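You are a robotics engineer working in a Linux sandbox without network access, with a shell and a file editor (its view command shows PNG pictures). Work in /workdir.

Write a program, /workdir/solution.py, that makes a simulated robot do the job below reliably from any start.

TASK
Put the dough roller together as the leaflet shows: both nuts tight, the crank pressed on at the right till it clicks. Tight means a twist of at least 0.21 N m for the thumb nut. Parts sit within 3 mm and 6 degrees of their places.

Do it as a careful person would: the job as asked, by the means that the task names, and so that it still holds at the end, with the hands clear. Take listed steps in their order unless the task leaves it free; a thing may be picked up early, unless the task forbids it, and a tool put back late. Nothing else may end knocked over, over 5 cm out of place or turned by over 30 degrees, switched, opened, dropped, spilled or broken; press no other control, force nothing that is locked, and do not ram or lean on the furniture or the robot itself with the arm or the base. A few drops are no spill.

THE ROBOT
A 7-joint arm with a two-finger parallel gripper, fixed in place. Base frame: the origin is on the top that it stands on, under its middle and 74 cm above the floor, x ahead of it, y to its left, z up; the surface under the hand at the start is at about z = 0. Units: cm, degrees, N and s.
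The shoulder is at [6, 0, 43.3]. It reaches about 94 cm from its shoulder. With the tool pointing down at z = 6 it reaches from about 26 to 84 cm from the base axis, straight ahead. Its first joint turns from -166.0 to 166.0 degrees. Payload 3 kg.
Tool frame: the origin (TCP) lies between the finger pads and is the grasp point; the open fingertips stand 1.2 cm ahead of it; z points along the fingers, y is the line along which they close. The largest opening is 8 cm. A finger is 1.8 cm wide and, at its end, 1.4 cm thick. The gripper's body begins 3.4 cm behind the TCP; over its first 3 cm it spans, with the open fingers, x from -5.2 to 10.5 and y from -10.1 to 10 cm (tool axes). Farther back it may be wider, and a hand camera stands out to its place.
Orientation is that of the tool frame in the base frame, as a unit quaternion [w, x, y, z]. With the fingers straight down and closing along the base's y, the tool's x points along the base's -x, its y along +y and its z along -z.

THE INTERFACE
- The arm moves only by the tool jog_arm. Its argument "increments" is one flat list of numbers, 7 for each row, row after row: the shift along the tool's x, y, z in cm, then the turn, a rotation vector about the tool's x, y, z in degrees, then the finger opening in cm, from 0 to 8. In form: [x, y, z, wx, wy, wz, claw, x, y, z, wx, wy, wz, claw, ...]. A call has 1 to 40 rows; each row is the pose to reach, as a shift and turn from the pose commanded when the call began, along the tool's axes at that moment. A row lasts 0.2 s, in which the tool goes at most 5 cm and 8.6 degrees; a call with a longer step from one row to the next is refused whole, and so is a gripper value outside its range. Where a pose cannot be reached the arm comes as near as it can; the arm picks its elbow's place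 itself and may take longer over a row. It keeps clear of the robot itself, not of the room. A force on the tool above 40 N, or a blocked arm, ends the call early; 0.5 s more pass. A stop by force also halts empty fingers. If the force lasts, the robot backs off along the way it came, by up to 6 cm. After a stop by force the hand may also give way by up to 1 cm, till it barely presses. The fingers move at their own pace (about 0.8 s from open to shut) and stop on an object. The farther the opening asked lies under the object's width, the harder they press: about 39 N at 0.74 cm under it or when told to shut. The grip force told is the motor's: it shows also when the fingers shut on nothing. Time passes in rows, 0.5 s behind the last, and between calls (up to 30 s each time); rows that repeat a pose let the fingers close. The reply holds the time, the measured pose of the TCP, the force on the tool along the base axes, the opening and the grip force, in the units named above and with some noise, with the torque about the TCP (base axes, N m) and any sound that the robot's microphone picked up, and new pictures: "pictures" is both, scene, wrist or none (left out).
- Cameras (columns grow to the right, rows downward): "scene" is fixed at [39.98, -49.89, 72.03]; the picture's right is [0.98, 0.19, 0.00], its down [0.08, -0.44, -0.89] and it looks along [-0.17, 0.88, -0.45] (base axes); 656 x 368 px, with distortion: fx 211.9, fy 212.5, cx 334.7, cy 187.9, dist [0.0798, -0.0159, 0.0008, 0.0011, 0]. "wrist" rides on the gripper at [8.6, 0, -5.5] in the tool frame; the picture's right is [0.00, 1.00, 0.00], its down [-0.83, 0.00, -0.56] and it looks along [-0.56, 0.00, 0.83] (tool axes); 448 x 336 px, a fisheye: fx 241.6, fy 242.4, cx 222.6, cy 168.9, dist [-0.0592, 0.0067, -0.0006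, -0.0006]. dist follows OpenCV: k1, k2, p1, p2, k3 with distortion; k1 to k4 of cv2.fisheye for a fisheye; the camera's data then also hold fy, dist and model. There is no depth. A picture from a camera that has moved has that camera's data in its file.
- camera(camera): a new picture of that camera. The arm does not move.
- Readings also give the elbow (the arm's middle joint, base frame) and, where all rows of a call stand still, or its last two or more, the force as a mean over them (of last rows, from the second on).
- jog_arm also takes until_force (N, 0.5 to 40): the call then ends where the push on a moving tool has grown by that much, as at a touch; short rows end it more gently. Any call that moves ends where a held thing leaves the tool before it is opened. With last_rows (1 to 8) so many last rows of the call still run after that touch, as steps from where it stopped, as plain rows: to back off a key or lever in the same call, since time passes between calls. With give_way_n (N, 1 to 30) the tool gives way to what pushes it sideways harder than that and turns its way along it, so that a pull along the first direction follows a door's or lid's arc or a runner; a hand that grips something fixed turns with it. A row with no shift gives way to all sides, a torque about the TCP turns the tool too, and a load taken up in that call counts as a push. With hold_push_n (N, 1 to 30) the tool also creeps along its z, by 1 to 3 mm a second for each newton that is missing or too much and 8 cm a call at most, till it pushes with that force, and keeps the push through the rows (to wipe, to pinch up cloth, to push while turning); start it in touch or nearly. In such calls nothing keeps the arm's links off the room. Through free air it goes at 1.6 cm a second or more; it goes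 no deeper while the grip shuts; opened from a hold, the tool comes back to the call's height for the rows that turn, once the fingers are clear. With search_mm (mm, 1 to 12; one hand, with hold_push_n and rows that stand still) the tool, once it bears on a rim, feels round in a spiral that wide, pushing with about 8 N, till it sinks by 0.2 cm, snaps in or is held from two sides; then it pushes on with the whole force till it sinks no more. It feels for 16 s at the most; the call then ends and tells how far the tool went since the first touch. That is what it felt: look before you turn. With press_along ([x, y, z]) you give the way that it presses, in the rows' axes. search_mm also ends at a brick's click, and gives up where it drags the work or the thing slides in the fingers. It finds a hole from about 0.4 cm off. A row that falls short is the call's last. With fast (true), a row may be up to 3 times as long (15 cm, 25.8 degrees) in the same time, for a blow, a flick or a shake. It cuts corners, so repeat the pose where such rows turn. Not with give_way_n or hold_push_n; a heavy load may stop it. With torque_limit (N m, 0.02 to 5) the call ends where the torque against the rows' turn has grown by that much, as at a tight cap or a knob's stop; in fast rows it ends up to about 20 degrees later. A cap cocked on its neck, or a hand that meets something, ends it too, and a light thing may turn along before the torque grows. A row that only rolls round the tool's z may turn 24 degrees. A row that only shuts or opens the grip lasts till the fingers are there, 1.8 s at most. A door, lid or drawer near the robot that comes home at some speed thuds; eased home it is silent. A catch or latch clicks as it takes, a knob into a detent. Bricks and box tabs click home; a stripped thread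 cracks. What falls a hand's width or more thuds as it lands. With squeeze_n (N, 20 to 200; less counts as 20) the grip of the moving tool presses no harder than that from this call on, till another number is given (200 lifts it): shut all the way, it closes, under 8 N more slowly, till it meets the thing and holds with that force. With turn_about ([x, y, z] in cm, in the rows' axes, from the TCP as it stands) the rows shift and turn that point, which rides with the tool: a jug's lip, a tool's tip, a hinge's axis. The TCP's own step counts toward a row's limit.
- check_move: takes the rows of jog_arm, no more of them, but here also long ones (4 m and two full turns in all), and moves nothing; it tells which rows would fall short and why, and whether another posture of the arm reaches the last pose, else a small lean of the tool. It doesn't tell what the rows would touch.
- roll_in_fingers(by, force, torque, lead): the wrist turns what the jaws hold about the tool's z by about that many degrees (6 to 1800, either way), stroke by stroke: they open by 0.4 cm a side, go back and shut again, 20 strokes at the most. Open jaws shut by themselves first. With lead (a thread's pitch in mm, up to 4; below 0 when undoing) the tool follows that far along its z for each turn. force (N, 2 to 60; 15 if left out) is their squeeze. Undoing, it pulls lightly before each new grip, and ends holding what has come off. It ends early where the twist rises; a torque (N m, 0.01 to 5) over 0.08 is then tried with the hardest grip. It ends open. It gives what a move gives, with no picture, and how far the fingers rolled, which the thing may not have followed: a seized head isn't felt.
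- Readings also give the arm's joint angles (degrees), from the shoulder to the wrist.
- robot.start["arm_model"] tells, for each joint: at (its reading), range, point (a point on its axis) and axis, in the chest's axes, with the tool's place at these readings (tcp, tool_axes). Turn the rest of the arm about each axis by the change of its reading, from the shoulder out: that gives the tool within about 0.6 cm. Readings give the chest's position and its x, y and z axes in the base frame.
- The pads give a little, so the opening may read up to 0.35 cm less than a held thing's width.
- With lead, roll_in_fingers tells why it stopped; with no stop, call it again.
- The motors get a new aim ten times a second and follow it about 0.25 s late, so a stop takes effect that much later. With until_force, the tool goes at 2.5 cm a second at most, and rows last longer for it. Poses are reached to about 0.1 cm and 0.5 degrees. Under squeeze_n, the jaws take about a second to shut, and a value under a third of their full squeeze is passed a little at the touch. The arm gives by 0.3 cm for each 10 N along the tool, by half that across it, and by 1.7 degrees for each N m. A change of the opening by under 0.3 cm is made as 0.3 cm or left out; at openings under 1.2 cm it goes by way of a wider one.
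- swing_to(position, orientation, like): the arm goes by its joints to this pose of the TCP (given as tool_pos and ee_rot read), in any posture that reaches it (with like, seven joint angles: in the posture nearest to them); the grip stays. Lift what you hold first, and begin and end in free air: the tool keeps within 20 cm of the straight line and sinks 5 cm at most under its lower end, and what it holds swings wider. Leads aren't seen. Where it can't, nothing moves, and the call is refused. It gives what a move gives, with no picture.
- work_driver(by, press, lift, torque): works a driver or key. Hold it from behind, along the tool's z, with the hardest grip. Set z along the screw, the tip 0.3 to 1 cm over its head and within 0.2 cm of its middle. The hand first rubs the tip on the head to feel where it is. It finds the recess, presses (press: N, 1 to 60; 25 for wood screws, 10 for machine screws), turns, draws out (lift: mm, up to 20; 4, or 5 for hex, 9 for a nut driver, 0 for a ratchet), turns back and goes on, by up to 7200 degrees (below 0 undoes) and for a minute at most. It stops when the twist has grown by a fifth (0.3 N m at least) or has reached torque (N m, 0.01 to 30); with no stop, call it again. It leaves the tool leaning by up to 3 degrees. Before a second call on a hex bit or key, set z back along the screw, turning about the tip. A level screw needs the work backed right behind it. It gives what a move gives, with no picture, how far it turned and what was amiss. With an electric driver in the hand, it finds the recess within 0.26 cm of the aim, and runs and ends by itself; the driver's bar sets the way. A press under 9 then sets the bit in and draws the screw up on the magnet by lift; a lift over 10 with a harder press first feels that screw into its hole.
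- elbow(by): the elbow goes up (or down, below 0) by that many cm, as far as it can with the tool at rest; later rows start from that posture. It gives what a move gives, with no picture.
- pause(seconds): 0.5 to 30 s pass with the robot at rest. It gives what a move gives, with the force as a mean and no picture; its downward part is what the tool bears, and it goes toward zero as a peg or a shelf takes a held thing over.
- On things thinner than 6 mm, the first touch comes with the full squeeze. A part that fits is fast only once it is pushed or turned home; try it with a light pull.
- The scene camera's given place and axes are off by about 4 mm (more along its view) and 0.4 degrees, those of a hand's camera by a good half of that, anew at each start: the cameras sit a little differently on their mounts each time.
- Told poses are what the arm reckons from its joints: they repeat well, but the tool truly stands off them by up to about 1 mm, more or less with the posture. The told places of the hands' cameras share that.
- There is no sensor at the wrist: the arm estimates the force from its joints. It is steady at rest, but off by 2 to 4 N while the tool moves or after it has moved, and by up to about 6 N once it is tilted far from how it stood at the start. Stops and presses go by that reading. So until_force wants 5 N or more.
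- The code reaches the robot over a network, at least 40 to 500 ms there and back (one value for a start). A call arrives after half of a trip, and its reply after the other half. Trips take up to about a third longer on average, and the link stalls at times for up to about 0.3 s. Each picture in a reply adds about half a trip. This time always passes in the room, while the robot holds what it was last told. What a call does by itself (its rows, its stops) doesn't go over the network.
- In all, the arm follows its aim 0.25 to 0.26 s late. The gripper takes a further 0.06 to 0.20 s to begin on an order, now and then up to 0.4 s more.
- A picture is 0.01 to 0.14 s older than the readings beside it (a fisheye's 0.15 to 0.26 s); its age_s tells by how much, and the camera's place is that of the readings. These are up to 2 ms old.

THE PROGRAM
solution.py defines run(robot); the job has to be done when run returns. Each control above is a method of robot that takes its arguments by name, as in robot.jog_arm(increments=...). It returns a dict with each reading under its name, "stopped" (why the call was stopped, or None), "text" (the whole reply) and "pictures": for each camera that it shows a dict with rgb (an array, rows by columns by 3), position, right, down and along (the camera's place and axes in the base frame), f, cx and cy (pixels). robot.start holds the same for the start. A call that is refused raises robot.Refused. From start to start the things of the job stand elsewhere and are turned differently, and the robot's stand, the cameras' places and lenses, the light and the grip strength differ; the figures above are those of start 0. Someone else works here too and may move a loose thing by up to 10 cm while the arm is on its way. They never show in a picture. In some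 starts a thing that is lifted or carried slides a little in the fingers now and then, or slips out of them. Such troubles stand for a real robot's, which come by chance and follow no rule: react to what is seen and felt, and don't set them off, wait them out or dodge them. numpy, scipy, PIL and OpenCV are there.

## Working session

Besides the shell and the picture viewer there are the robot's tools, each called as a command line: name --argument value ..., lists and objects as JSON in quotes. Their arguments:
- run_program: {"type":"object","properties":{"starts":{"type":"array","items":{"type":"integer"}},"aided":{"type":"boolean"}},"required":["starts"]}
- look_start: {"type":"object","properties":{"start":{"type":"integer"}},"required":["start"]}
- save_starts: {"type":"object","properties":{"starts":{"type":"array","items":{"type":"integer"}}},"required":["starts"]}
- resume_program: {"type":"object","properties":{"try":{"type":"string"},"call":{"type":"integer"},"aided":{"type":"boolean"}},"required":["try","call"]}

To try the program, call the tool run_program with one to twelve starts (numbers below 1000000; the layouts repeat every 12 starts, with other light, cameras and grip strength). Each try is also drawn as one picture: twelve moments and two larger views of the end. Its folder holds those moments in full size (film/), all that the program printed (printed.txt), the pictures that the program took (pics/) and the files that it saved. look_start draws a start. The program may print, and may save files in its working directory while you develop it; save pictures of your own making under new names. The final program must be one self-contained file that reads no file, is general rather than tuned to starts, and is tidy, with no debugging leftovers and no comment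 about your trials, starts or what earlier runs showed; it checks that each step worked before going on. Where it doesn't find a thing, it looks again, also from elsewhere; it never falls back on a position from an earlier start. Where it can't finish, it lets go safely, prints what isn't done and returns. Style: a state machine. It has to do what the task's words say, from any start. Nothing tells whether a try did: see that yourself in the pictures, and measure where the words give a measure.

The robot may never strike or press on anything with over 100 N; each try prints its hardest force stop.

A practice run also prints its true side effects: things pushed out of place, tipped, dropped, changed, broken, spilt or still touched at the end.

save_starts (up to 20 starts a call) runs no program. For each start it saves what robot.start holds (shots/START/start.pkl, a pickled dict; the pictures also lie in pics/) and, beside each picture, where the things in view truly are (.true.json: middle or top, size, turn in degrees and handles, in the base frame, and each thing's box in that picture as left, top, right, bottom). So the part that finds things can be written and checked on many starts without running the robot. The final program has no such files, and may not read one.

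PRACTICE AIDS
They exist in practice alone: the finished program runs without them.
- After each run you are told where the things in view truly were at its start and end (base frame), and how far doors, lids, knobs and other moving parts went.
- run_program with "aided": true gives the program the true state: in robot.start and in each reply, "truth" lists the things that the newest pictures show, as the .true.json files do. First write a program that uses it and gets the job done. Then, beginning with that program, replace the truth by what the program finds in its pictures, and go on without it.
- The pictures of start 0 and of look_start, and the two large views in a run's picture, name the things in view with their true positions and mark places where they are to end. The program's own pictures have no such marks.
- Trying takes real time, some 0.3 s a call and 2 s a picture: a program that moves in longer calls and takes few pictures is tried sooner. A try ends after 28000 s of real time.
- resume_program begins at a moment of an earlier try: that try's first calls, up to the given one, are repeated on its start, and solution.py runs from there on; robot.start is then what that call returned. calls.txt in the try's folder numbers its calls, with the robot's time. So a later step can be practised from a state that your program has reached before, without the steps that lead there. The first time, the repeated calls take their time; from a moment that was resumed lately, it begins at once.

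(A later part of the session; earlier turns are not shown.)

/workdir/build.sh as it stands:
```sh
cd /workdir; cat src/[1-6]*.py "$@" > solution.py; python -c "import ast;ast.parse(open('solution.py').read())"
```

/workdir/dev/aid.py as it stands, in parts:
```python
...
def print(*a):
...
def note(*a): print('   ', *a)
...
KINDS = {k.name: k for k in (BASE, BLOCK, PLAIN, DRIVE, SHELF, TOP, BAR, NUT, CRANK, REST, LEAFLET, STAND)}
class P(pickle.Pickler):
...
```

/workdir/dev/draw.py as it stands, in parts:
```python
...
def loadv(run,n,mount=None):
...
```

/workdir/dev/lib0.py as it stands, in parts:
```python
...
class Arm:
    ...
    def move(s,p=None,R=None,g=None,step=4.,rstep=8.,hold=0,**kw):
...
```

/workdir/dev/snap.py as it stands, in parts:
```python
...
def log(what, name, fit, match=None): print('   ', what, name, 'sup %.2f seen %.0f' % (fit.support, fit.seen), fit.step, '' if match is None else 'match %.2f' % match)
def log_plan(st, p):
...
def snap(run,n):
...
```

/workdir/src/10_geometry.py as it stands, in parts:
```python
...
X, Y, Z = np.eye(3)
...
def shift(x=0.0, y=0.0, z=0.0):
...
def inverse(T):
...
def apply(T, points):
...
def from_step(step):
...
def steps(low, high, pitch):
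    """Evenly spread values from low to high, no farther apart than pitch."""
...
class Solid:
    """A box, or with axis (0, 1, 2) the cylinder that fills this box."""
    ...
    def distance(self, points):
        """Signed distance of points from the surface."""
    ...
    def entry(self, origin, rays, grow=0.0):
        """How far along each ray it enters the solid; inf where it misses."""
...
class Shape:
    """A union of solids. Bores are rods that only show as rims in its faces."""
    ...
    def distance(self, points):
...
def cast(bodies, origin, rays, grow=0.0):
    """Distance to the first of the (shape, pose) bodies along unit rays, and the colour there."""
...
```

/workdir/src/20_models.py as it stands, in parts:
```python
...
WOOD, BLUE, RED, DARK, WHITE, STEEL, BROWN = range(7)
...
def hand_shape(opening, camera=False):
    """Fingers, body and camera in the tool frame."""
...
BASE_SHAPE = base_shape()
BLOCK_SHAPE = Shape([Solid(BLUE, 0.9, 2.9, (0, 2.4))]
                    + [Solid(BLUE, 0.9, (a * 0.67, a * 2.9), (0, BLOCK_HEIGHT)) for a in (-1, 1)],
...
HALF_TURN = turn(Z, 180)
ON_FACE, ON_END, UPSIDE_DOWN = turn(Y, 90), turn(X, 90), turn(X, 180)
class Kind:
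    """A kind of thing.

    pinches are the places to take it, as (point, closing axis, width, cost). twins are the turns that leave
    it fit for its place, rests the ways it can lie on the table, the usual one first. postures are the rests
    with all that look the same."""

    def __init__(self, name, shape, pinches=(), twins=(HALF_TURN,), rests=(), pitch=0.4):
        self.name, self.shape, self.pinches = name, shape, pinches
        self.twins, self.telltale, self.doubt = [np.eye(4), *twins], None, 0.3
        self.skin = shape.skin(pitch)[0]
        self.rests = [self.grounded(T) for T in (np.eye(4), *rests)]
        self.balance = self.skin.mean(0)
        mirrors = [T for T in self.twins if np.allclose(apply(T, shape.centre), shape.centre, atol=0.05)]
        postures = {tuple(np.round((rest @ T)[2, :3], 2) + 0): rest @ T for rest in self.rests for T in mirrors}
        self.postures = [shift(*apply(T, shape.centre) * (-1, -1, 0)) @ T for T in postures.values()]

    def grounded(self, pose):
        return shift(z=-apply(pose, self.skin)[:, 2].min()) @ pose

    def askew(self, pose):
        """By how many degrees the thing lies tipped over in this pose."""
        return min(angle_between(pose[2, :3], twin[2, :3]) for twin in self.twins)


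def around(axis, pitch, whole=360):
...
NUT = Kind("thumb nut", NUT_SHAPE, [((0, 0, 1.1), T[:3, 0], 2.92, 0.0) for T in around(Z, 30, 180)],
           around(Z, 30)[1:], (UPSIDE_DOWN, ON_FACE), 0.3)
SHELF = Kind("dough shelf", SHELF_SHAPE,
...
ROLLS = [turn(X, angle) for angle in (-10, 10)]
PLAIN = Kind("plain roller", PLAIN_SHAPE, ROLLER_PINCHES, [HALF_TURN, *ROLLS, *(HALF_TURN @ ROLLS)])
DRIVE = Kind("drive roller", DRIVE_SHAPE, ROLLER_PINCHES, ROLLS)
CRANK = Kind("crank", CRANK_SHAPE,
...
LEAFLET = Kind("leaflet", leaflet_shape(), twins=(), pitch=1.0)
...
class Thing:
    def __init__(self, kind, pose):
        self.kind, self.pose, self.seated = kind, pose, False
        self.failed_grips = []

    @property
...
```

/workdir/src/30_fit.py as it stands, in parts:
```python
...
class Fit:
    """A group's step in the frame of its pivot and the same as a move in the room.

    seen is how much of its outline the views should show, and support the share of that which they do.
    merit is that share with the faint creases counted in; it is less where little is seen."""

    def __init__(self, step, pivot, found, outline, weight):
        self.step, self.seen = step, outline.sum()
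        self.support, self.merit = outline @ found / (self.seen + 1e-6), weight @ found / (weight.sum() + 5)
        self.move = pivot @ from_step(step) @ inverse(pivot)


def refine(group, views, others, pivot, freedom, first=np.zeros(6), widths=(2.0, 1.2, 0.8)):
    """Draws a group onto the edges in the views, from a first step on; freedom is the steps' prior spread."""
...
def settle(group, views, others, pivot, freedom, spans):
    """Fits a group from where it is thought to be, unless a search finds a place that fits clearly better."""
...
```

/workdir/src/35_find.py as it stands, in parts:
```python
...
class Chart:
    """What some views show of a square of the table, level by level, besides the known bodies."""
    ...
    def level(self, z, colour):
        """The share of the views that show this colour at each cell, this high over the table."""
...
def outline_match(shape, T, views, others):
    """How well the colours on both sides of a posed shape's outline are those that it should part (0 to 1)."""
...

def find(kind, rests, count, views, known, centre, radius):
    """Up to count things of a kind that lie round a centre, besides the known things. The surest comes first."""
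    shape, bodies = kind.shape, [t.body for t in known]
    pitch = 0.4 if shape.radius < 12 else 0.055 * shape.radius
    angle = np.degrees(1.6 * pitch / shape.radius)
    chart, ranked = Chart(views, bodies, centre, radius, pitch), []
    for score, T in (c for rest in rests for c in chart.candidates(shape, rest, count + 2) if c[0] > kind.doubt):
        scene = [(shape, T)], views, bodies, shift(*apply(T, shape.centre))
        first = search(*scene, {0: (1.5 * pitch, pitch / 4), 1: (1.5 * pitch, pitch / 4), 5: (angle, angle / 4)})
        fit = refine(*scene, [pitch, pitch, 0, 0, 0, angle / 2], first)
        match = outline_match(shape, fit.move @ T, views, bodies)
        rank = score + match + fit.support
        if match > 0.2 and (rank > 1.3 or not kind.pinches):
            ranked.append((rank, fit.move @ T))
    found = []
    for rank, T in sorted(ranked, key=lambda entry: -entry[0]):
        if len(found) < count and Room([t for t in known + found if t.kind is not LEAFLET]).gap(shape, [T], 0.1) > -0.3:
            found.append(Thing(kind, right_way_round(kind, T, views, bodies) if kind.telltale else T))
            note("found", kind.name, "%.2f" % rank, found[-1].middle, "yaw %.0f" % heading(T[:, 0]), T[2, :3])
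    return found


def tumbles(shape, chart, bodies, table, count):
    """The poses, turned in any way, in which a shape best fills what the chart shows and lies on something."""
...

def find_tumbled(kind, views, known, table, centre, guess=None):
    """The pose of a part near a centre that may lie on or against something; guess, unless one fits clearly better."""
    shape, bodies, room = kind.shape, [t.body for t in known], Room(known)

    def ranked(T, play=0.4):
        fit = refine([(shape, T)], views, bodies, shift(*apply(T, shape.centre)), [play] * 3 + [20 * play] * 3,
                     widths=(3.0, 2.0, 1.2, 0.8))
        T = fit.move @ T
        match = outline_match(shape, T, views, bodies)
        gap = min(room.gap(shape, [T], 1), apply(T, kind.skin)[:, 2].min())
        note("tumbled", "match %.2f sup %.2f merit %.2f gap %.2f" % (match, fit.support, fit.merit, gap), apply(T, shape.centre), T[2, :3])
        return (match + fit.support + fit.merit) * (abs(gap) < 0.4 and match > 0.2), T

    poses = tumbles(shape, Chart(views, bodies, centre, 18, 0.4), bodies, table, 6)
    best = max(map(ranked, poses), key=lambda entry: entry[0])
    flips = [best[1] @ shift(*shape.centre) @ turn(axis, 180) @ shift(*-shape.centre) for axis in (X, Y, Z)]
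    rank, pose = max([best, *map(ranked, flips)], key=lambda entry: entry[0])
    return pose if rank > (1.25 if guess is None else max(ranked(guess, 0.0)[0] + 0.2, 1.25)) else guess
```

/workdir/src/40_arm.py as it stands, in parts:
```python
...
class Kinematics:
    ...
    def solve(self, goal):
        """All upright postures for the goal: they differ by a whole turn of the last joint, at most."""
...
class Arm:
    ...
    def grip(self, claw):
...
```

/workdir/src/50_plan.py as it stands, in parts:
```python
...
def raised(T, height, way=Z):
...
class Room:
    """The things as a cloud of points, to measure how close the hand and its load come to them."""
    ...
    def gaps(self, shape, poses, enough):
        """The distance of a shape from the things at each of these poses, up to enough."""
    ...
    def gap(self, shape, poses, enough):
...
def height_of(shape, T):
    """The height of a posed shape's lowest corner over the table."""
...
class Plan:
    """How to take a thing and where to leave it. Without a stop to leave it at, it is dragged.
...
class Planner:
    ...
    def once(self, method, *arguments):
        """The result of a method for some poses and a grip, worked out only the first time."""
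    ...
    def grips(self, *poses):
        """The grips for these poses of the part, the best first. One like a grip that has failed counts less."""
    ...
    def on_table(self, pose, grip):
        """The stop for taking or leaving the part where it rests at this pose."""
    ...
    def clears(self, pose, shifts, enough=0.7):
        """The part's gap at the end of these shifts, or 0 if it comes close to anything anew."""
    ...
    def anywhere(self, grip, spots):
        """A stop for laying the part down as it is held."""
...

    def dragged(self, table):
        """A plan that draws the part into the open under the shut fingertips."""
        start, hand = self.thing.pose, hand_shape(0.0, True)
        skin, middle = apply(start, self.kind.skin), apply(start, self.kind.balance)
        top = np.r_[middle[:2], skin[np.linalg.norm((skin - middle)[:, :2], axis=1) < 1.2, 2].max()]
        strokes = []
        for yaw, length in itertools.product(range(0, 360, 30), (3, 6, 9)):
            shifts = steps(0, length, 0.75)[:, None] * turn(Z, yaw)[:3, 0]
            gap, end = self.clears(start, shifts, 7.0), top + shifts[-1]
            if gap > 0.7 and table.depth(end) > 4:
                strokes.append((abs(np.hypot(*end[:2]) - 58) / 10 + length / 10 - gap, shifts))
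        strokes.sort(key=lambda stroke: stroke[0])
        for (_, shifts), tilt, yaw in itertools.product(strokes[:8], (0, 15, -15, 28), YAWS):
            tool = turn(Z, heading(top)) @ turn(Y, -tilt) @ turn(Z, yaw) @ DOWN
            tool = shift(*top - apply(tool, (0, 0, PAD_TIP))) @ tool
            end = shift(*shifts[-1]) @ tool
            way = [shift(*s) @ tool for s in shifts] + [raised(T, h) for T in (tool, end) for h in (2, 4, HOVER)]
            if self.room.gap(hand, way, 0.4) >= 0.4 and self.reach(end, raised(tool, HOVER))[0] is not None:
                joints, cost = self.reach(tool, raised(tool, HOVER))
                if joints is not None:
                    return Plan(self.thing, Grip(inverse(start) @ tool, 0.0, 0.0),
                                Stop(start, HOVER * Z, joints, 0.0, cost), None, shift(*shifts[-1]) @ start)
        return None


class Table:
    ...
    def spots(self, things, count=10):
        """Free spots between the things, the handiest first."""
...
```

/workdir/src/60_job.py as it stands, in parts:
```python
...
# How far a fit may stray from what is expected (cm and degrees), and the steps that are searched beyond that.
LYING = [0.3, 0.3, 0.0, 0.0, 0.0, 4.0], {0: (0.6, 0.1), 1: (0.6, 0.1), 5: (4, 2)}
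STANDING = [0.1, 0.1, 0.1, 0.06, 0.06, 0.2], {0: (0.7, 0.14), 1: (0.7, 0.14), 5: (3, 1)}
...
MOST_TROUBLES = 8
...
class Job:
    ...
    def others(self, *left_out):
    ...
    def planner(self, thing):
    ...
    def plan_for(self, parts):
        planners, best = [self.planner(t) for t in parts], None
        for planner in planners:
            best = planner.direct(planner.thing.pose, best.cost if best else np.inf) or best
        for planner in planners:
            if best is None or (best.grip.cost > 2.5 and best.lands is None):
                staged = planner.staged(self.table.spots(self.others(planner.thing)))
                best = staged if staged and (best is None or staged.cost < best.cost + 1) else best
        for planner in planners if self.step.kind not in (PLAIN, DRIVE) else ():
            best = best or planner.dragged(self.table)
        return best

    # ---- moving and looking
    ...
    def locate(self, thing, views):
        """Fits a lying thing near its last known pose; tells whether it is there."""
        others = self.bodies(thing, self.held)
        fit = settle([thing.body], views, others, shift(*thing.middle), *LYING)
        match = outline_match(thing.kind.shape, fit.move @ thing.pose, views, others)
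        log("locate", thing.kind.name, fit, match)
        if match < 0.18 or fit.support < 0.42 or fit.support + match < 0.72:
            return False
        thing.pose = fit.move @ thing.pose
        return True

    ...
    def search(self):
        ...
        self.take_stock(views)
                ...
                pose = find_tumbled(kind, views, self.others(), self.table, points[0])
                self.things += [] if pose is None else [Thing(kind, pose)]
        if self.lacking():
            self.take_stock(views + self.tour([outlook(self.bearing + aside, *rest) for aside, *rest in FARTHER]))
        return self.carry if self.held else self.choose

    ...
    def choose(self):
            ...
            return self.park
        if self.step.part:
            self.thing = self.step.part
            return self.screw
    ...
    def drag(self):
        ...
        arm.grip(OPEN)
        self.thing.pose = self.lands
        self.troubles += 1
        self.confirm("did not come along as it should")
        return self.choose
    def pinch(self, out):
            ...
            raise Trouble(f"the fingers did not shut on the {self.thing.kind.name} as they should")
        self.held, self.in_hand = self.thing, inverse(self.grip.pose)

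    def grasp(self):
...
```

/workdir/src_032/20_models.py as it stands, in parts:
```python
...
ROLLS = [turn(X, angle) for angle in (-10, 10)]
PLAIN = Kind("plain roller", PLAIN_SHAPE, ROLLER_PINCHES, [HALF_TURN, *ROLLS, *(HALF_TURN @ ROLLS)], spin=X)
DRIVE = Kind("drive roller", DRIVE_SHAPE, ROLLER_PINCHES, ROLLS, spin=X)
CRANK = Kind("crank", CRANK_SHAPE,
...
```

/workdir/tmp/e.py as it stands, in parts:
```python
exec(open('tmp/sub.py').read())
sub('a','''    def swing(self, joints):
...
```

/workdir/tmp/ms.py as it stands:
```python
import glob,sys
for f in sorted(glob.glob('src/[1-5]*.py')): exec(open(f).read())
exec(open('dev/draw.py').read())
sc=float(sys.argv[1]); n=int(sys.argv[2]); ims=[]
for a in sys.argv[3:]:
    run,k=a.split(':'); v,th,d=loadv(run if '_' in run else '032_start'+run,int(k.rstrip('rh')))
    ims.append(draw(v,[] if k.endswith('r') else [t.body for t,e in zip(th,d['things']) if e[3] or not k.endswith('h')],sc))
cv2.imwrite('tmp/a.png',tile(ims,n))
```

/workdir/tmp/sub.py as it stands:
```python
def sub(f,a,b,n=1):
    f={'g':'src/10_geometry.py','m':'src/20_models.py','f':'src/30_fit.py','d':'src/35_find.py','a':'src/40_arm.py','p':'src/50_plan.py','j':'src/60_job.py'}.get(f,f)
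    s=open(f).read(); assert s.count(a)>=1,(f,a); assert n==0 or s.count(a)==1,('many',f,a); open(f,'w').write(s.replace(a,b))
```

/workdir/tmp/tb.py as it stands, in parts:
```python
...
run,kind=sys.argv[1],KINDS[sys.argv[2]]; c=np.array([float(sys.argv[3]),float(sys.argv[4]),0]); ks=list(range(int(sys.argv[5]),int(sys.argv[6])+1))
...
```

```bash
cd /workdir && grep -n -A60 "DROPPED bearing block f 0.61" runs/038_start32/log.txt | grep "look\|tumbled" | cut -c1-110 | tr -s ' ' | head -24;  grep -A70 "DROPPED drive" runs/038_start33/log.txt | grep "tumbled\|look\|found dr" | cut -c1-110 | tr -s ' ' | head -22; grep -A75 "DROPPED tie" runs/038_start29/log.txt | grep "tumbled\|look\|found tie" | cut -c1-110 | tr -s ' ' | head -22
```

```text
138- look 28 t=241
139- look 29 t=245
140- look 30 t=248
141- look 31 t=251
157- look 32 t=258
158- look 33 t=262
159- look 34 t=269
160- look 35 t=277
161- look 36 t=284
177- tumbled match 0.81 sup 0.82 merit 0.77 gap -0.04 [ 43.33 -42.37 2.34] [-1. -0.01 -0.02]
178- tumbled match 0.49 sup 0.41 merit 0.33 gap 0.01 [ 42.62 -42.17 3.41] [0.13 0.01 0.99]
179- tumbled match 0.81 sup 0.83 merit 0.78 gap -0.05 [ 43.34 -42.37 2.34] [ 1. 0.01 -0.03]
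180- tumbled match 0.81 sup 0.82 merit 0.77 gap -0.04 [ 43.32 -42.36 2.33] [ 1. 0. -0.01]
181- tumbled match 0.54 sup 0.43 merit 0.35 gap -0.24 [ 42.88 -42.24 3.22] [0.25 0.05 0.97]
182- tumbled match 0.43 sup 0.25 merit 0.20 gap -0.73 [ 43.28 -42.45 2.77] [ 0.05 -0.11 0.99]
183- tumbled match 0.74 sup 0.73 merit 0.69 gap -0.41 [ 43.34 -42.37 2.33] [ 1. -0. 0.02]
184- tumbled match 0.74 sup 0.73 merit 0.69 gap -0.41 [ 43.34 -42.37 2.33] [-1. 0. 0.02]
185- tumbled match 0.81 sup 0.82 merit 0.77 gap -0.04 [ 43.33 -42.37 2.34] [-1. -0.01 -0.02]
187- look 37 t=309
190- look 38 t=318
193- look 39 t=329
 look 89 t=768
 look 90 t=772
 look 91 t=776
 look 92 t=779
 look 93 t=784
 look 94 t=789
 look 95 t=794
 look 96 t=803
 look 97 t=809
 found drive roller 1.54 [ 8.64 37.03 2.33] yaw 51 [-0. 0. 1.]
 tumbled match 0.53 sup 0.52 merit 0.53 gap -0.17 [ 8.64 37.06 2.2 ] [-0.08 -0.17 0.98]
 tumbled match 0.54 sup 0.53 merit 0.53 gap -0.17 [ 8.63 37.06 2.2 ] [-0.08 -0.95 -0.31]
 tumbled match 0.41 sup 0.47 merit 0.48 gap -0.19 [ 7.38 35.52 2.32] [ 0.08 -0.87 0.48]
 tumbled match 0.40 sup 0.40 merit 0.38 gap -0.17 [ 8.57 36.98 2.2 ] [0.08 0.05 1. ]
 tumbled match 0.53 sup 0.53 merit 0.53 gap -0.17 [ 8.64 37.06 2.2 ] [-0.08 -0.89 -0.45]
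 tumbled match 0.41 sup 0.47 merit 0.48 gap -0.19 [ 7.38 35.52 2.33] [ 0.08 -0.02 -1. ]
 tumbled match 0.53 sup 0.52 merit 0.53 gap -0.17 [ 8.63 37.06 2.2 ] [-0.08 0.89 0.45]
 tumbled match 0.40 sup 0.40 merit 0.38 gap -0.17 [ 8.58 36.99 2.2 ] [ 0.08 -0.89 0.45]
 tumbled match 0.40 sup 0.39 merit 0.38 gap -0.17 [ 8.58 36.99 2.2 ] [ 0.08 0.89 -0.45]
 tumbled match 0.44 sup 0.39 merit 0.38 gap -0.23 [ 8.64 37.03 2.33] [-0. 0. 1.]
 look 98 t=824
 look 99 t=827
 look 133 t=1201
 look 134 t=1205
 look 135 t=1210
 look 136 t=1213
 found tie bar 1.93 [40.03 31.35 0.4 ] yaw 97 [-0. -0. 1.]
 look 137 t=1220
 look 138 t=1225
 tumbled match 0.09 sup 0.11 merit 0.11 gap -0.39 [54.3 9.55 5.43] [ 0.27 -0.93 -0.26]
 tumbled match 0.02 sup 0.12 merit 0.13 gap -0.68 [54.62 11.18 3.88] [-0.37 -0.93 0. ]
 tumbled match 0.03 sup 0.09 merit 0.10 gap -0.39 [54.3 11.18 4.89] [ 0.2 -0.97 0.11]
 tumbled match 0.03 sup 0.09 merit 0.09 gap -0.39 [54.84 12.41 4.42] [ 0.24 0.97 -0.09]
 tumbled match 0.12 sup 0.12 merit 0.13 gap -0.36 [55.29 9.59 8.3 ] [-0.16 0.39 0.91]
 tumbled match 0.53 sup 0.33 merit 0.28 gap -0.32 [38.66 31.62 9.56] [ 1. 0.05 -0.07]
 tumbled match 0.53 sup 0.31 merit 0.27 gap -0.33 [38.69 31.58 9.65] [ 1. -0.05 0.07]
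 tumbled match 0.53 sup 0.31 merit 0.27 gap -0.33 [38.69 31.58 9.67] [-1. 0.06 0.07]
 tumbled match 0.54 sup 0.32 merit 0.28 gap -0.32 [38.68 31.55 9.6 ] [-1. -0.04 -0.07]
 tumbled match 0.83 sup 0.59 merit 0.56 gap -0.31 [40.06 31.38 0.4 ] [-0. -0. 1.]
 look 139 t=1236
 look 140 t=1240
 look 141 t=1245
 look 142 t=1248
 look 143 t=1256
```

```bash
cd /workdir && python tmp/ms.py 1.1 3 038_start32:34r 038_start32:37 038_start31:88 038_start33:93r 038_start29:137r 038_start29:143r
```

```text
(no output)
```

View /workdir/tmp/a.png

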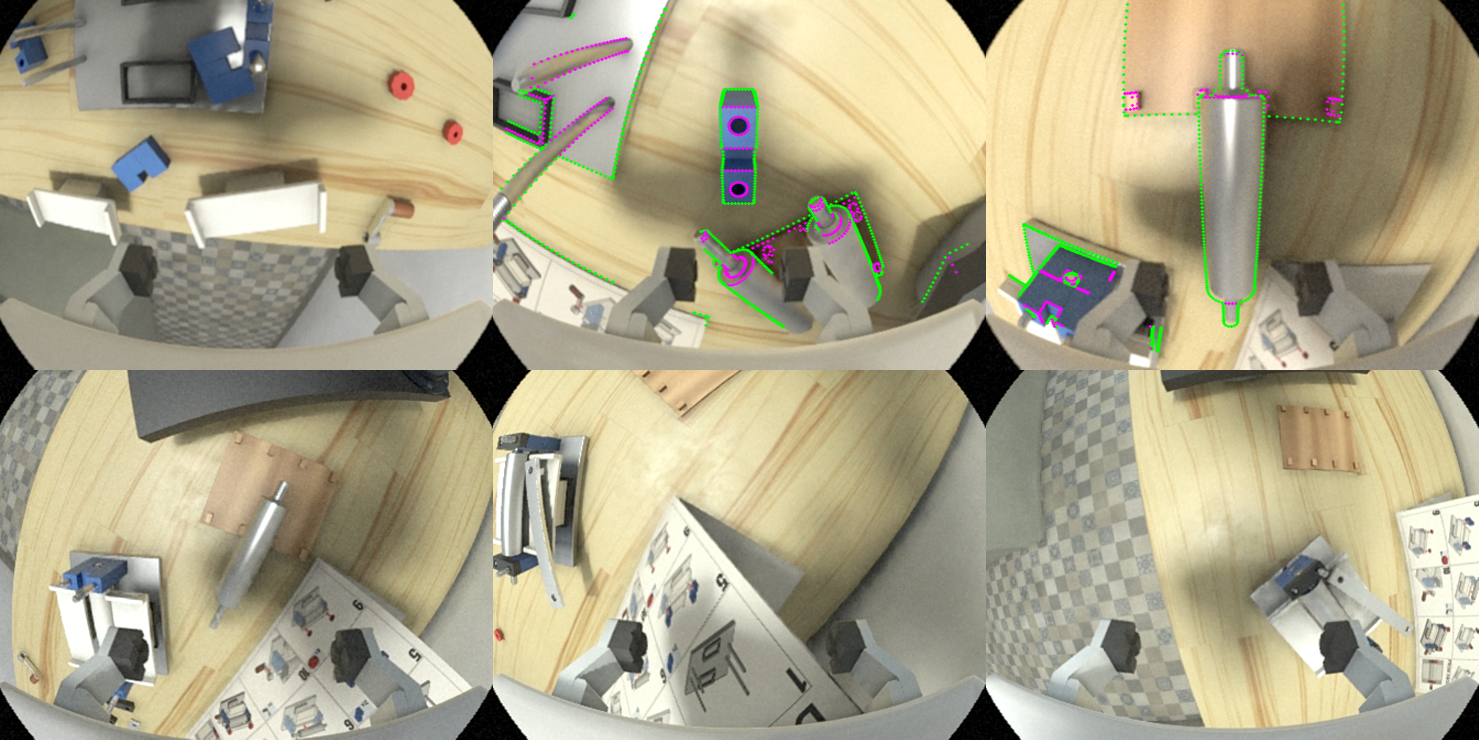

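```bash
cd /workdir && python - <<'E'
exec(open('tmp/sub.py').read())
# evidence
sub('f','''    merit is that share with the faint creases counted in; it is less where little is seen."""
''','''    merit is that share with the faint creases counted in; it is less where little is seen.
    evidence is how much more of the edges is found than missed."""
''')
sub('f','''        self.move = pivot @ from_step(step) @ inverse(pivot)
''','''        self.evidence, self.move = weight @ (found - 0.5), pivot @ from_step(step) @ inverse(pivot)
''')
# spin axis
sub('m','''    with all that look the same."""

    def __init__(self, name, shape, pinches=(), twins=(HALF_TURN,), rests=(), pitch=0.4):
        self.name, self.shape, self.pinches = name, shape, pinches
''','''    with all that look the same. spin is the axis about which it is round."""

    def __init__(self, name, shape, pinches=(), twins=(HALF_TURN,), rests=(), pitch=0.4, spin=None):
        self.name, self.shape, self.pinches, self.spin = name, shape, pinches, spin
''')
sub('m','''    def askew(self, pose):''','''    def levelled(self, pose):
        """Of the poses that look the same because the thing is round, the one with its y axis level."""
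        turns = [np.eye(4)] if self.spin is None else around(self.spin, 1)
        return min((pose @ T for T in turns), key=lambda T: abs(T[2, 1]) - 0.1 * T[2, 2])

    def askew(self, pose):''')
sub('m',"around(Z, 30)[1:], (UPSIDE_DOWN, ON_FACE), 0.3)","around(Z, 30)[1:], (UPSIDE_DOWN, ON_FACE), 0.3, Z)")
sub('m',"*(HALF_TURN @ ROLLS)])","*(HALF_TURN @ ROLLS)], spin=X)")
sub('m',"ROLLER_PINCHES, ROLLS)","ROLLER_PINCHES, ROLLS, spin=X)")
sub('m','''        self.failed_grips = []
''','''        self.failed_grips, self.examined = [], False
''')
# overlap
sub('d','''def find(kind, rests,''','''def has_room(kind, T, things):
    """Whether a thing in this pose is clear of the things, and not under the leaflet, whose foot looks like a part."""
    cores = apply(T, [solid.centre for solid in kind.shape.solids])
    solid = [t for t in things if t.kind is not LEAFLET]
    roof = cast([t.body for t in things if t.kind is LEAFLET], cores[0] * (1, 1, 0), Z[None], 1.0)[0][0]
    return (Room(solid).gap(kind.shape, [T], 0.1) > -0.35 and not (kind.pinches and 3 < roof < np.inf)
            and all(t.kind.shape.distance(apply(inverse(t.pose), cores)).min() > -0.1 for t in solid))


def find(kind, rests,''')
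sub('d','''        if len(found) < count and Room([t for t in known + found if t.kind is not LEAFLET]).gap(shape, [T], 0.1) > -0.3:
''','''        if len(found) < count and has_room(kind, T, known + found):
''')
s=open('src/35_find.py').read()
i=s.index('def find_tumbled')
s=s[:i]+'''def find_tumbled(kind, views, known, table, centre, guess=None):
    """The pose of a part near a centre that may lie on or against something; guess, unless one fits clearly better."""
    shape, bodies, room = kind.shape, [t.body for t in known], Room(known)

    def fitted(T, play):
        fit = refine([(shape, T)], views, bodies, shift(*apply(T, shape.centre)), [play] * 3 + [20 * play] * 3,
                     widths=(3.0, 2.0, 1.2, 0.8) if play > 0.1 else (1.2, 0.8))
        T = fit.move @ T
        match, height = outline_match(shape, T, views, bodies), apply(T, kind.skin)[:, 2].min()
        lies = -0.4 < height and min(room.gap(shape, [T], 1), height) < 0.4 and has_room(kind, T, known)
        note("tumbled", "match %.2f sup %.2f merit %.2f ev %.1f" % (match, fit.support, fit.merit, fit.evidence), lies, apply(T, shape.centre), T[2, :3])
        return (match + fit.support + fit.merit) * (lies and match > 0.2), fit.evidence, T

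    poses = tumbles(shape, Chart(views, bodies, centre, 18, 0.4), bodies, table, 6)
    rank, _, pose = max((fitted(T, 0.4) for T in poses), key=lambda entry: entry[0])
    if rank < (1.15 if guess is None else max(1.06 * fitted(guess, 0.0)[0], 1.0)):
        if guess is None:
            return None
        pose = guess
    flips = [pose @ shift(*shape.centre) @ T @ shift(*-shape.centre)
             for T in (np.eye(4), UPSIDE_DOWN, HALF_TURN, UPSIDE_DOWN @ HALF_TURN)]
    fits = [fitted(T, 0.02) for T in flips]
    return kind.levelled(flips[max(range(4), key=lambda k: fits[k][1] if fits[k][0] or not k else -np.inf)])
'''
open('src/35_find.py','w').write(s)
sub('j',"{0: (0.6, 0.1), 1: (0.6, 0.1), 5: (4, 2)}","{0: (1.8, 0.15), 1: (1.8, 0.15), 5: (6, 3)}")
sub('j','''        if match < 0.18 or fit.support < 0.42 or fit.support + match < 0.72:
''','''        strictness = 0.65 if thing.examined or not thing.kind.pinches else 1.0
        if min(match / 0.18, fit.support / 0.42, (fit.support + match) / 0.72) < strictness:
''')
sub('j','''                self.things += [] if pose is None else [Thing(kind, pose)]
''','''                self.things += [] if pose is None else [Thing(kind, pose)]
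            for thing in self.things:
                thing.examined = thing not in known
''')
sub('j','''        self.held, self.in_hand = self.thing, inverse(self.grip.pose)
''','''        self.held, self.in_hand, self.thing.examined = self.thing, inverse(self.grip.pose), False
''')
E
python tmp/tb.py 038_start29 "bearing block" 37.7 -6 26 34 2 | tail -5; grep -n -B22 "found bearing block 2.40 .37" runs/038_start29/log.txt | grep look
```

```text
    tumbled match 0.65 sup 0.63 merit 0.62 ev 78.2 True [37.67 -5.9   1.84] [-0.01 -0.    1.  ]
    tumbled match 0.66 sup 0.60 merit 0.59 ev 73.5 True [37.67 -5.89  1.84] [-0.01  0.   -1.  ]
    tumbled match 0.65 sup 0.63 merit 0.62 ev 77.3 True [37.67 -5.9   1.84] [0.01 0.   1.  ]
    tumbled match 0.66 sup 0.60 merit 0.59 ev 73.6 True [37.67 -5.9   1.84] [ 0.01 -0.   -1.  ]
0 3.0573782920837402
139-    look 28 t=261
140-    look 29 t=265
141-    look 30 t=268
142-    look 31 t=272
```

```bash
cd /workdir && python tmp/tb.py 038_start29 "bearing block" 37.7 -6 28 36 2 | tail -5; cat > tmp/fl.py <<'E'
exec(open('dev/snap.py').read())
import re
out={}
for f in sorted(glob.glob('runs/032*/log.txt')):
    L=open(f).read().split('\n'); run=f.split('/')[1]
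    for i,l in enumerate(L):
        m=re.match(r'\S.*(bearing block|thumb nut) fin',l)
        if m and L[i+1].startswith('    look') and 'locate' in L[i+2]:
            v,th,d=loadv(run,int(L[i+1].split()[1])); kind=KINDS[m[1]]
            t=min((t for t in th if t.kind is kind and not t.seated),key=lambda t:np.linalg.norm(t.middle-v.tool[:3,3]))
            if kind.askew(t.pose)>5: continue
            oth=[x.body for x in th if x is not t]; s=kind.shape
            T=settle([t.body],[v],oth,shift(*t.middle),*LYING).move@t.pose
            e=[refine([(s,T@shift(*s.centre)@F@shift(*-s.centre))],[v],oth,shift(*t.middle),[.02]*3+[.4]*3,widths=(1.2,.8)).evidence for F in (np.eye(4),UPSIDE_DOWN)]
            out.setdefault(kind.name,[]).append(e[0]-e[1])
for k,v in out.items(): print(k,np.sort(v).round(1))
E
python tmp/fl.py
```

```text
    tumbled match 0.78 sup 0.87 merit 0.86 ev 227.8 True [37.68 -5.89  1.87] [-0.01  0.    1.  ]
    tumbled match 0.78 sup 0.86 merit 0.85 ev 258.7 True [37.68 -5.89  1.87] [-0.02 -0.   -1.  ]
    tumbled match 0.78 sup 0.87 merit 0.86 ev 227.0 True [37.68 -5.9   1.87] [ 0.01 -0.    1.  ]
    tumbled match 0.78 sup 0.86 merit 0.85 ev 258.6 True [37.68 -5.89  1.87] [ 0.02  0.   -1.  ]
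0 3.1417434215545654
bearing block [-23.8 -23.5 -23.3 -23.  -21.8 -21.3 -21.1 -20.3 -19.5 -19.2 -19.  -18.1 -17.1 -17.  -16.8 -16.6 -14.1 -13.5 -13.5 -12.  -11.8 -11.4 -10.8 -10.6  -9.8  -9.4  -8.4  -8.3
  -3.5  -1.   -0.7   1.    1.6   3.    3.4   7.4   8.1   8.7   9.2   9.6   9.8  11.2  13.3  14.1  14.4  14.9]
thumb nut [19.6 19.9 21.8 32.2 32.3 34.2 36.5 36.5 37.1 38.2 38.5 38.7 39.2 39.4 40.1 40.5 41.3 42.7]
```

```bash
cd /workdir && python - <<'E'
exec(open('tmp/sub.py').read())
sub('m',"Shape([Solid(BLUE, 0.9, 2.9, (0, 2.4))]","Shape([Solid(BLUE, 0.9, 0.72, (0, 2.4))]")
E
python tmp/tb.py 038_start29 "bearing block" 37.7 -6 28 36 2 | tail -5; python tmp/fl.py; python tmp/tb.py 037_start25 "bearing block" 37.4 -37.7 30 38 0 | tail -5; grep -n -B30 "found bearing block 2.45 . 61.33" runs/038_start29/log.txt | grep look; python tmp/tb.py 038_start29 "bearing block" 61.3 -11.7 77 85 4 | tail -5
```

```text
    tumbled match 0.79 sup 0.89 merit 0.87 ev 199.8 True [37.68 -5.89  1.87] [-0.01  0.    1.  ]
    tumbled match 0.77 sup 0.83 merit 0.82 ev 162.7 True [37.68 -5.89  1.87] [-0.02 -0.   -1.  ]
    tumbled match 0.79 sup 0.88 merit 0.87 ev 199.5 True [37.68 -5.89  1.87] [ 0.01 -0.    1.  ]
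    tumbled match 0.77 sup 0.83 merit 0.82 ev 162.6 True [37.68 -5.89  1.87] [ 0.02  0.   -1.  ]
0 2.725160598754883
bearing block [ 2.5  2.9  3.1  4.2  4.3  4.4  5.1  5.1  5.5  5.5  5.8  6.6  8.5  9.1  9.2  9.6 10.2 10.2 10.5 10.6 11.1 12.2 12.3 13.2 13.3 13.7 14.  14.1 14.4 14.9 16.3 16.7 16.7
 18.  18.2 21.5 22.2 22.3 22.8 23.8 25.1 25.3 25.9 25.9 26.5 27.3]
thumb nut [19.6 19.9 21.8 32.2 32.3 34.2 36.5 36.5 37.1 38.2 38.5 38.7 39.2 39.4 40.1 40.5 41.3 42.7]
    tumbled match 0.81 sup 0.85 merit 0.81 ev 215.9 True [ 37.07 -40.33   4.21] [0.08 0.32 0.94]
    tumbled match 0.77 sup 0.79 merit 0.76 ev 171.9 True [ 37.07 -40.33   4.21] [ 0.08 -0.32 -0.94]
    tumbled match 0.81 sup 0.85 merit 0.81 ev 214.2 True [ 37.07 -40.33   4.21] [-0.08 -0.32  0.94]
    tumbled match 0.77 sup 0.79 merit 0.76 ev 174.1 True [ 37.07 -40.33   4.21] [-0.08  0.32 -0.94]
0 3.532439708709717
328-    look 72 t=675
331-    look 73 t=686
334-    look 74 t=693
337-    look 75 t=704
340-    look 76 t=710
343-    look 77 t=717
344-    look 78 t=721
345-    look 79 t=724
346-    look 80 t=728
    tumbled match 0.81 sup 0.91 merit 0.88 ev 229.3 True [ 61.32 -11.69   1.89] [ 0.    0.01 -1.  ]
    tumbled match 0.76 sup 0.82 merit 0.77 ev 175.1 True [ 61.32 -11.69   1.89] [ 0.   -0.01  1.  ]
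    tumbled match 0.81 sup 0.90 merit 0.87 ev 226.2 True [ 61.32 -11.69   1.89] [-0.   -0.01 -1.  ]
    tumbled match 0.76 sup 0.82 merit 0.77 ev 174.3 True [ 61.32 -11.69   1.89] [-0.    0.01  1.  ]
0 2.6164705753326416
```

```bash
cd /workdir && ls runs/038_start32 | grep -E "s_(28|29|30)" ; ls runs/038_start33 | grep -E "s_(80|81|82)"; cat > tmp/p2.py <<'E'
exec(open('dev/snap.py').read())
job=snap(sys.argv[1],int(sys.argv[2])); job.step=next(s for s in job.steps if not s.done); print(job.step.name)
t=min((t for t in job.things if t.kind is job.step.kind and not t.seated),key=lambda t:np.linalg.norm(t.middle-job.base.middle))
t.pose=t.kind.levelled(t.pose)
print(inverse(job.base.pose)@t.pose); P=job.planner(t)
gs=P.grips(t.pose); print(len(gs))
import collections; C=collections.Counter()
itself=Room([t])
for g in gs:
    tool=t.pose@g.pose; shut=hand_shape(g.width+.3,True)
    r='self' if height_of(shut,tool)<.1 or itself.gap(shut,[tool],.1)<.1 else 'room' if P.room.gap(hand_shape(g.width+1,True),[tool],.35)<.35 else 'ik' if job.kinematics.solve(tool) is None else 'ok' if P.on_table(t.pose,g) else 'way'
    C[g.width,r]+=1
print(C); print([round(P.clears(t.pose,steps(0,7,1.2)[:,None]*Z),2)], P.room.gaps(t.kind.shape,[raised(t.pose,h) for h in steps(0,7,1.2)],2))
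p=job.plan_for([t]); p and log_plan(job.step,p)
E
python tmp/p2.py 038_start32 $(ls runs/038_start32 | grep -E "s_(28|29|30).*choose" | head -1 | sed 's/.*_0*\([0-9]*\)-.*/\1/');  python tmp/p2.py 038_start33 $(ls runs/038_start33 | grep -E "s_(80|81|82).*choose" | head -1 | sed 's/.*_0*\([0-9]*\)-.*/\1/')
```

```text
s_284.0_024-choose.pkl
s_284.0_025-approach.pkl
s_308.9_026-grasp.pkl
s_808.9_104-choose.pkl
s_808.9_105-recover.pkl
s_820.1_106-search.pkl
left lower bearing block
[[ 0.02  0.41  0.91  4.  ]
 [ 0.02 -0.91  0.41 -3.84]
 [ 1.    0.01 -0.03  2.35]
 [ 0.    0.    0.    1.  ]]
176
Counter({(5.8, 'room'): 71, (3.7, 'room'): 70, (3.7, 'self'): 18, (5.8, 'self'): 16, (5.8, 'ok'): 1})
[np.float64(0.61)] [-0.05  0.07  0.07  0.08  0.62  0.61  0.61]
drive roller
[[  0.93   0.37   0.07 -10.98]
 [ -0.36   0.93  -0.03  18.6 ]
 [ -0.08   0.     1.     2.23]
 [  0.     0.     0.     1.  ]]
200
Counter({(3.5, 'self'): 71, (3.5, 'ok'): 68, (3.5, 'room'): 42, (3.5, 'ik'): 19})
[np.float64(0.7)] [-0.17  0.66  1.68  2.    2.    2.    2.  ]
drive roller fin r38 w 3.5 [0.  0.  0.3] lean 16 cam+1 short 0.0 out [0. 0. 7.] cost 0.3 0.5 0.0
```

```bash
cd /workdir && python - <<'E'
exec(open('tmp/sub.py').read())
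sub('p','''    def dragged(self, table):''','''    def cleared(self, spots):
        """A plan that takes the part in any way at all and lays it down in the open."""
        start = self.thing.pose
        for grip in itertools.islice((g for g in self.grips(start) if self.once(self.on_table, start, g)), 4):
            leave = self.anywhere(grip, spots)
            if leave:
                return Plan(self.thing, grip, self.on_table(start, grip), leave, self.kind.grounded(leave.pose))
        return None

    def dragged(self, table):''')
sub('j','''        for planner in planners if self.step.kind not in (PLAIN, DRIVE) else ():
            best = best or planner.dragged(self.table)
        return best
''','''        for planner in planners if best is None else ():
            best = planner.cleared(self.table.spots(self.others(planner.thing)))
            best = best or (None if self.step.kind in (PLAIN, DRIVE) else planner.dragged(self.table))
            if best:
                self.troubles += 1
                break
        return best
''')
sub('j','''        self.thing.pose = self.lands
        self.troubles += 1
''','''        self.thing.pose = self.lands
''')
sub('j','''        if self.step.part:
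            self.thing''','''        if self.troubles > MOST_TROUBLES:
            return self.give_up
        if self.step.part:
            self.thing''')
E
python tmp/p2.py 038_start32 24 | tail -1; (python tmp/mc.py 0 30 > tmp/mc1.txt &  python tmp/mc.py 30 60 > tmp/mc2.txt; wait); cat tmp/mc1.txt tmp/mc2.txt | grep -v "fin t\|fin$" ; grep -c "" tmp/mc1.txt tmp/mc2.txt
```

```text
left lower bearing block STG askew 91>90 to [ 50. -26.] r61 w 5.8 [0.83 0.   1.67] lean 11 cam+1 short 0.0 out [0. 0. 7.] cost 1.6 2.8 0.0
34 13 126 crank rest 2 askew 90 r86 NONE t6
42 13 95 tie bar rest 0 askew 0 r83 drag NONE t8
51 21 115 thumb nut rest 0 askew 0 r86 NONE t14
53 16 141 thumb nut rest 1 askew 180 r86 NONE t10
54 17 21 plain roller rest 1 askew 0 r10 NONE t3
tmp/mc1.txt:30
tmp/mc2.txt:30
```

```bash
cd /workdir && sh build.sh dev/aid.py
```

```text
(no output)
```

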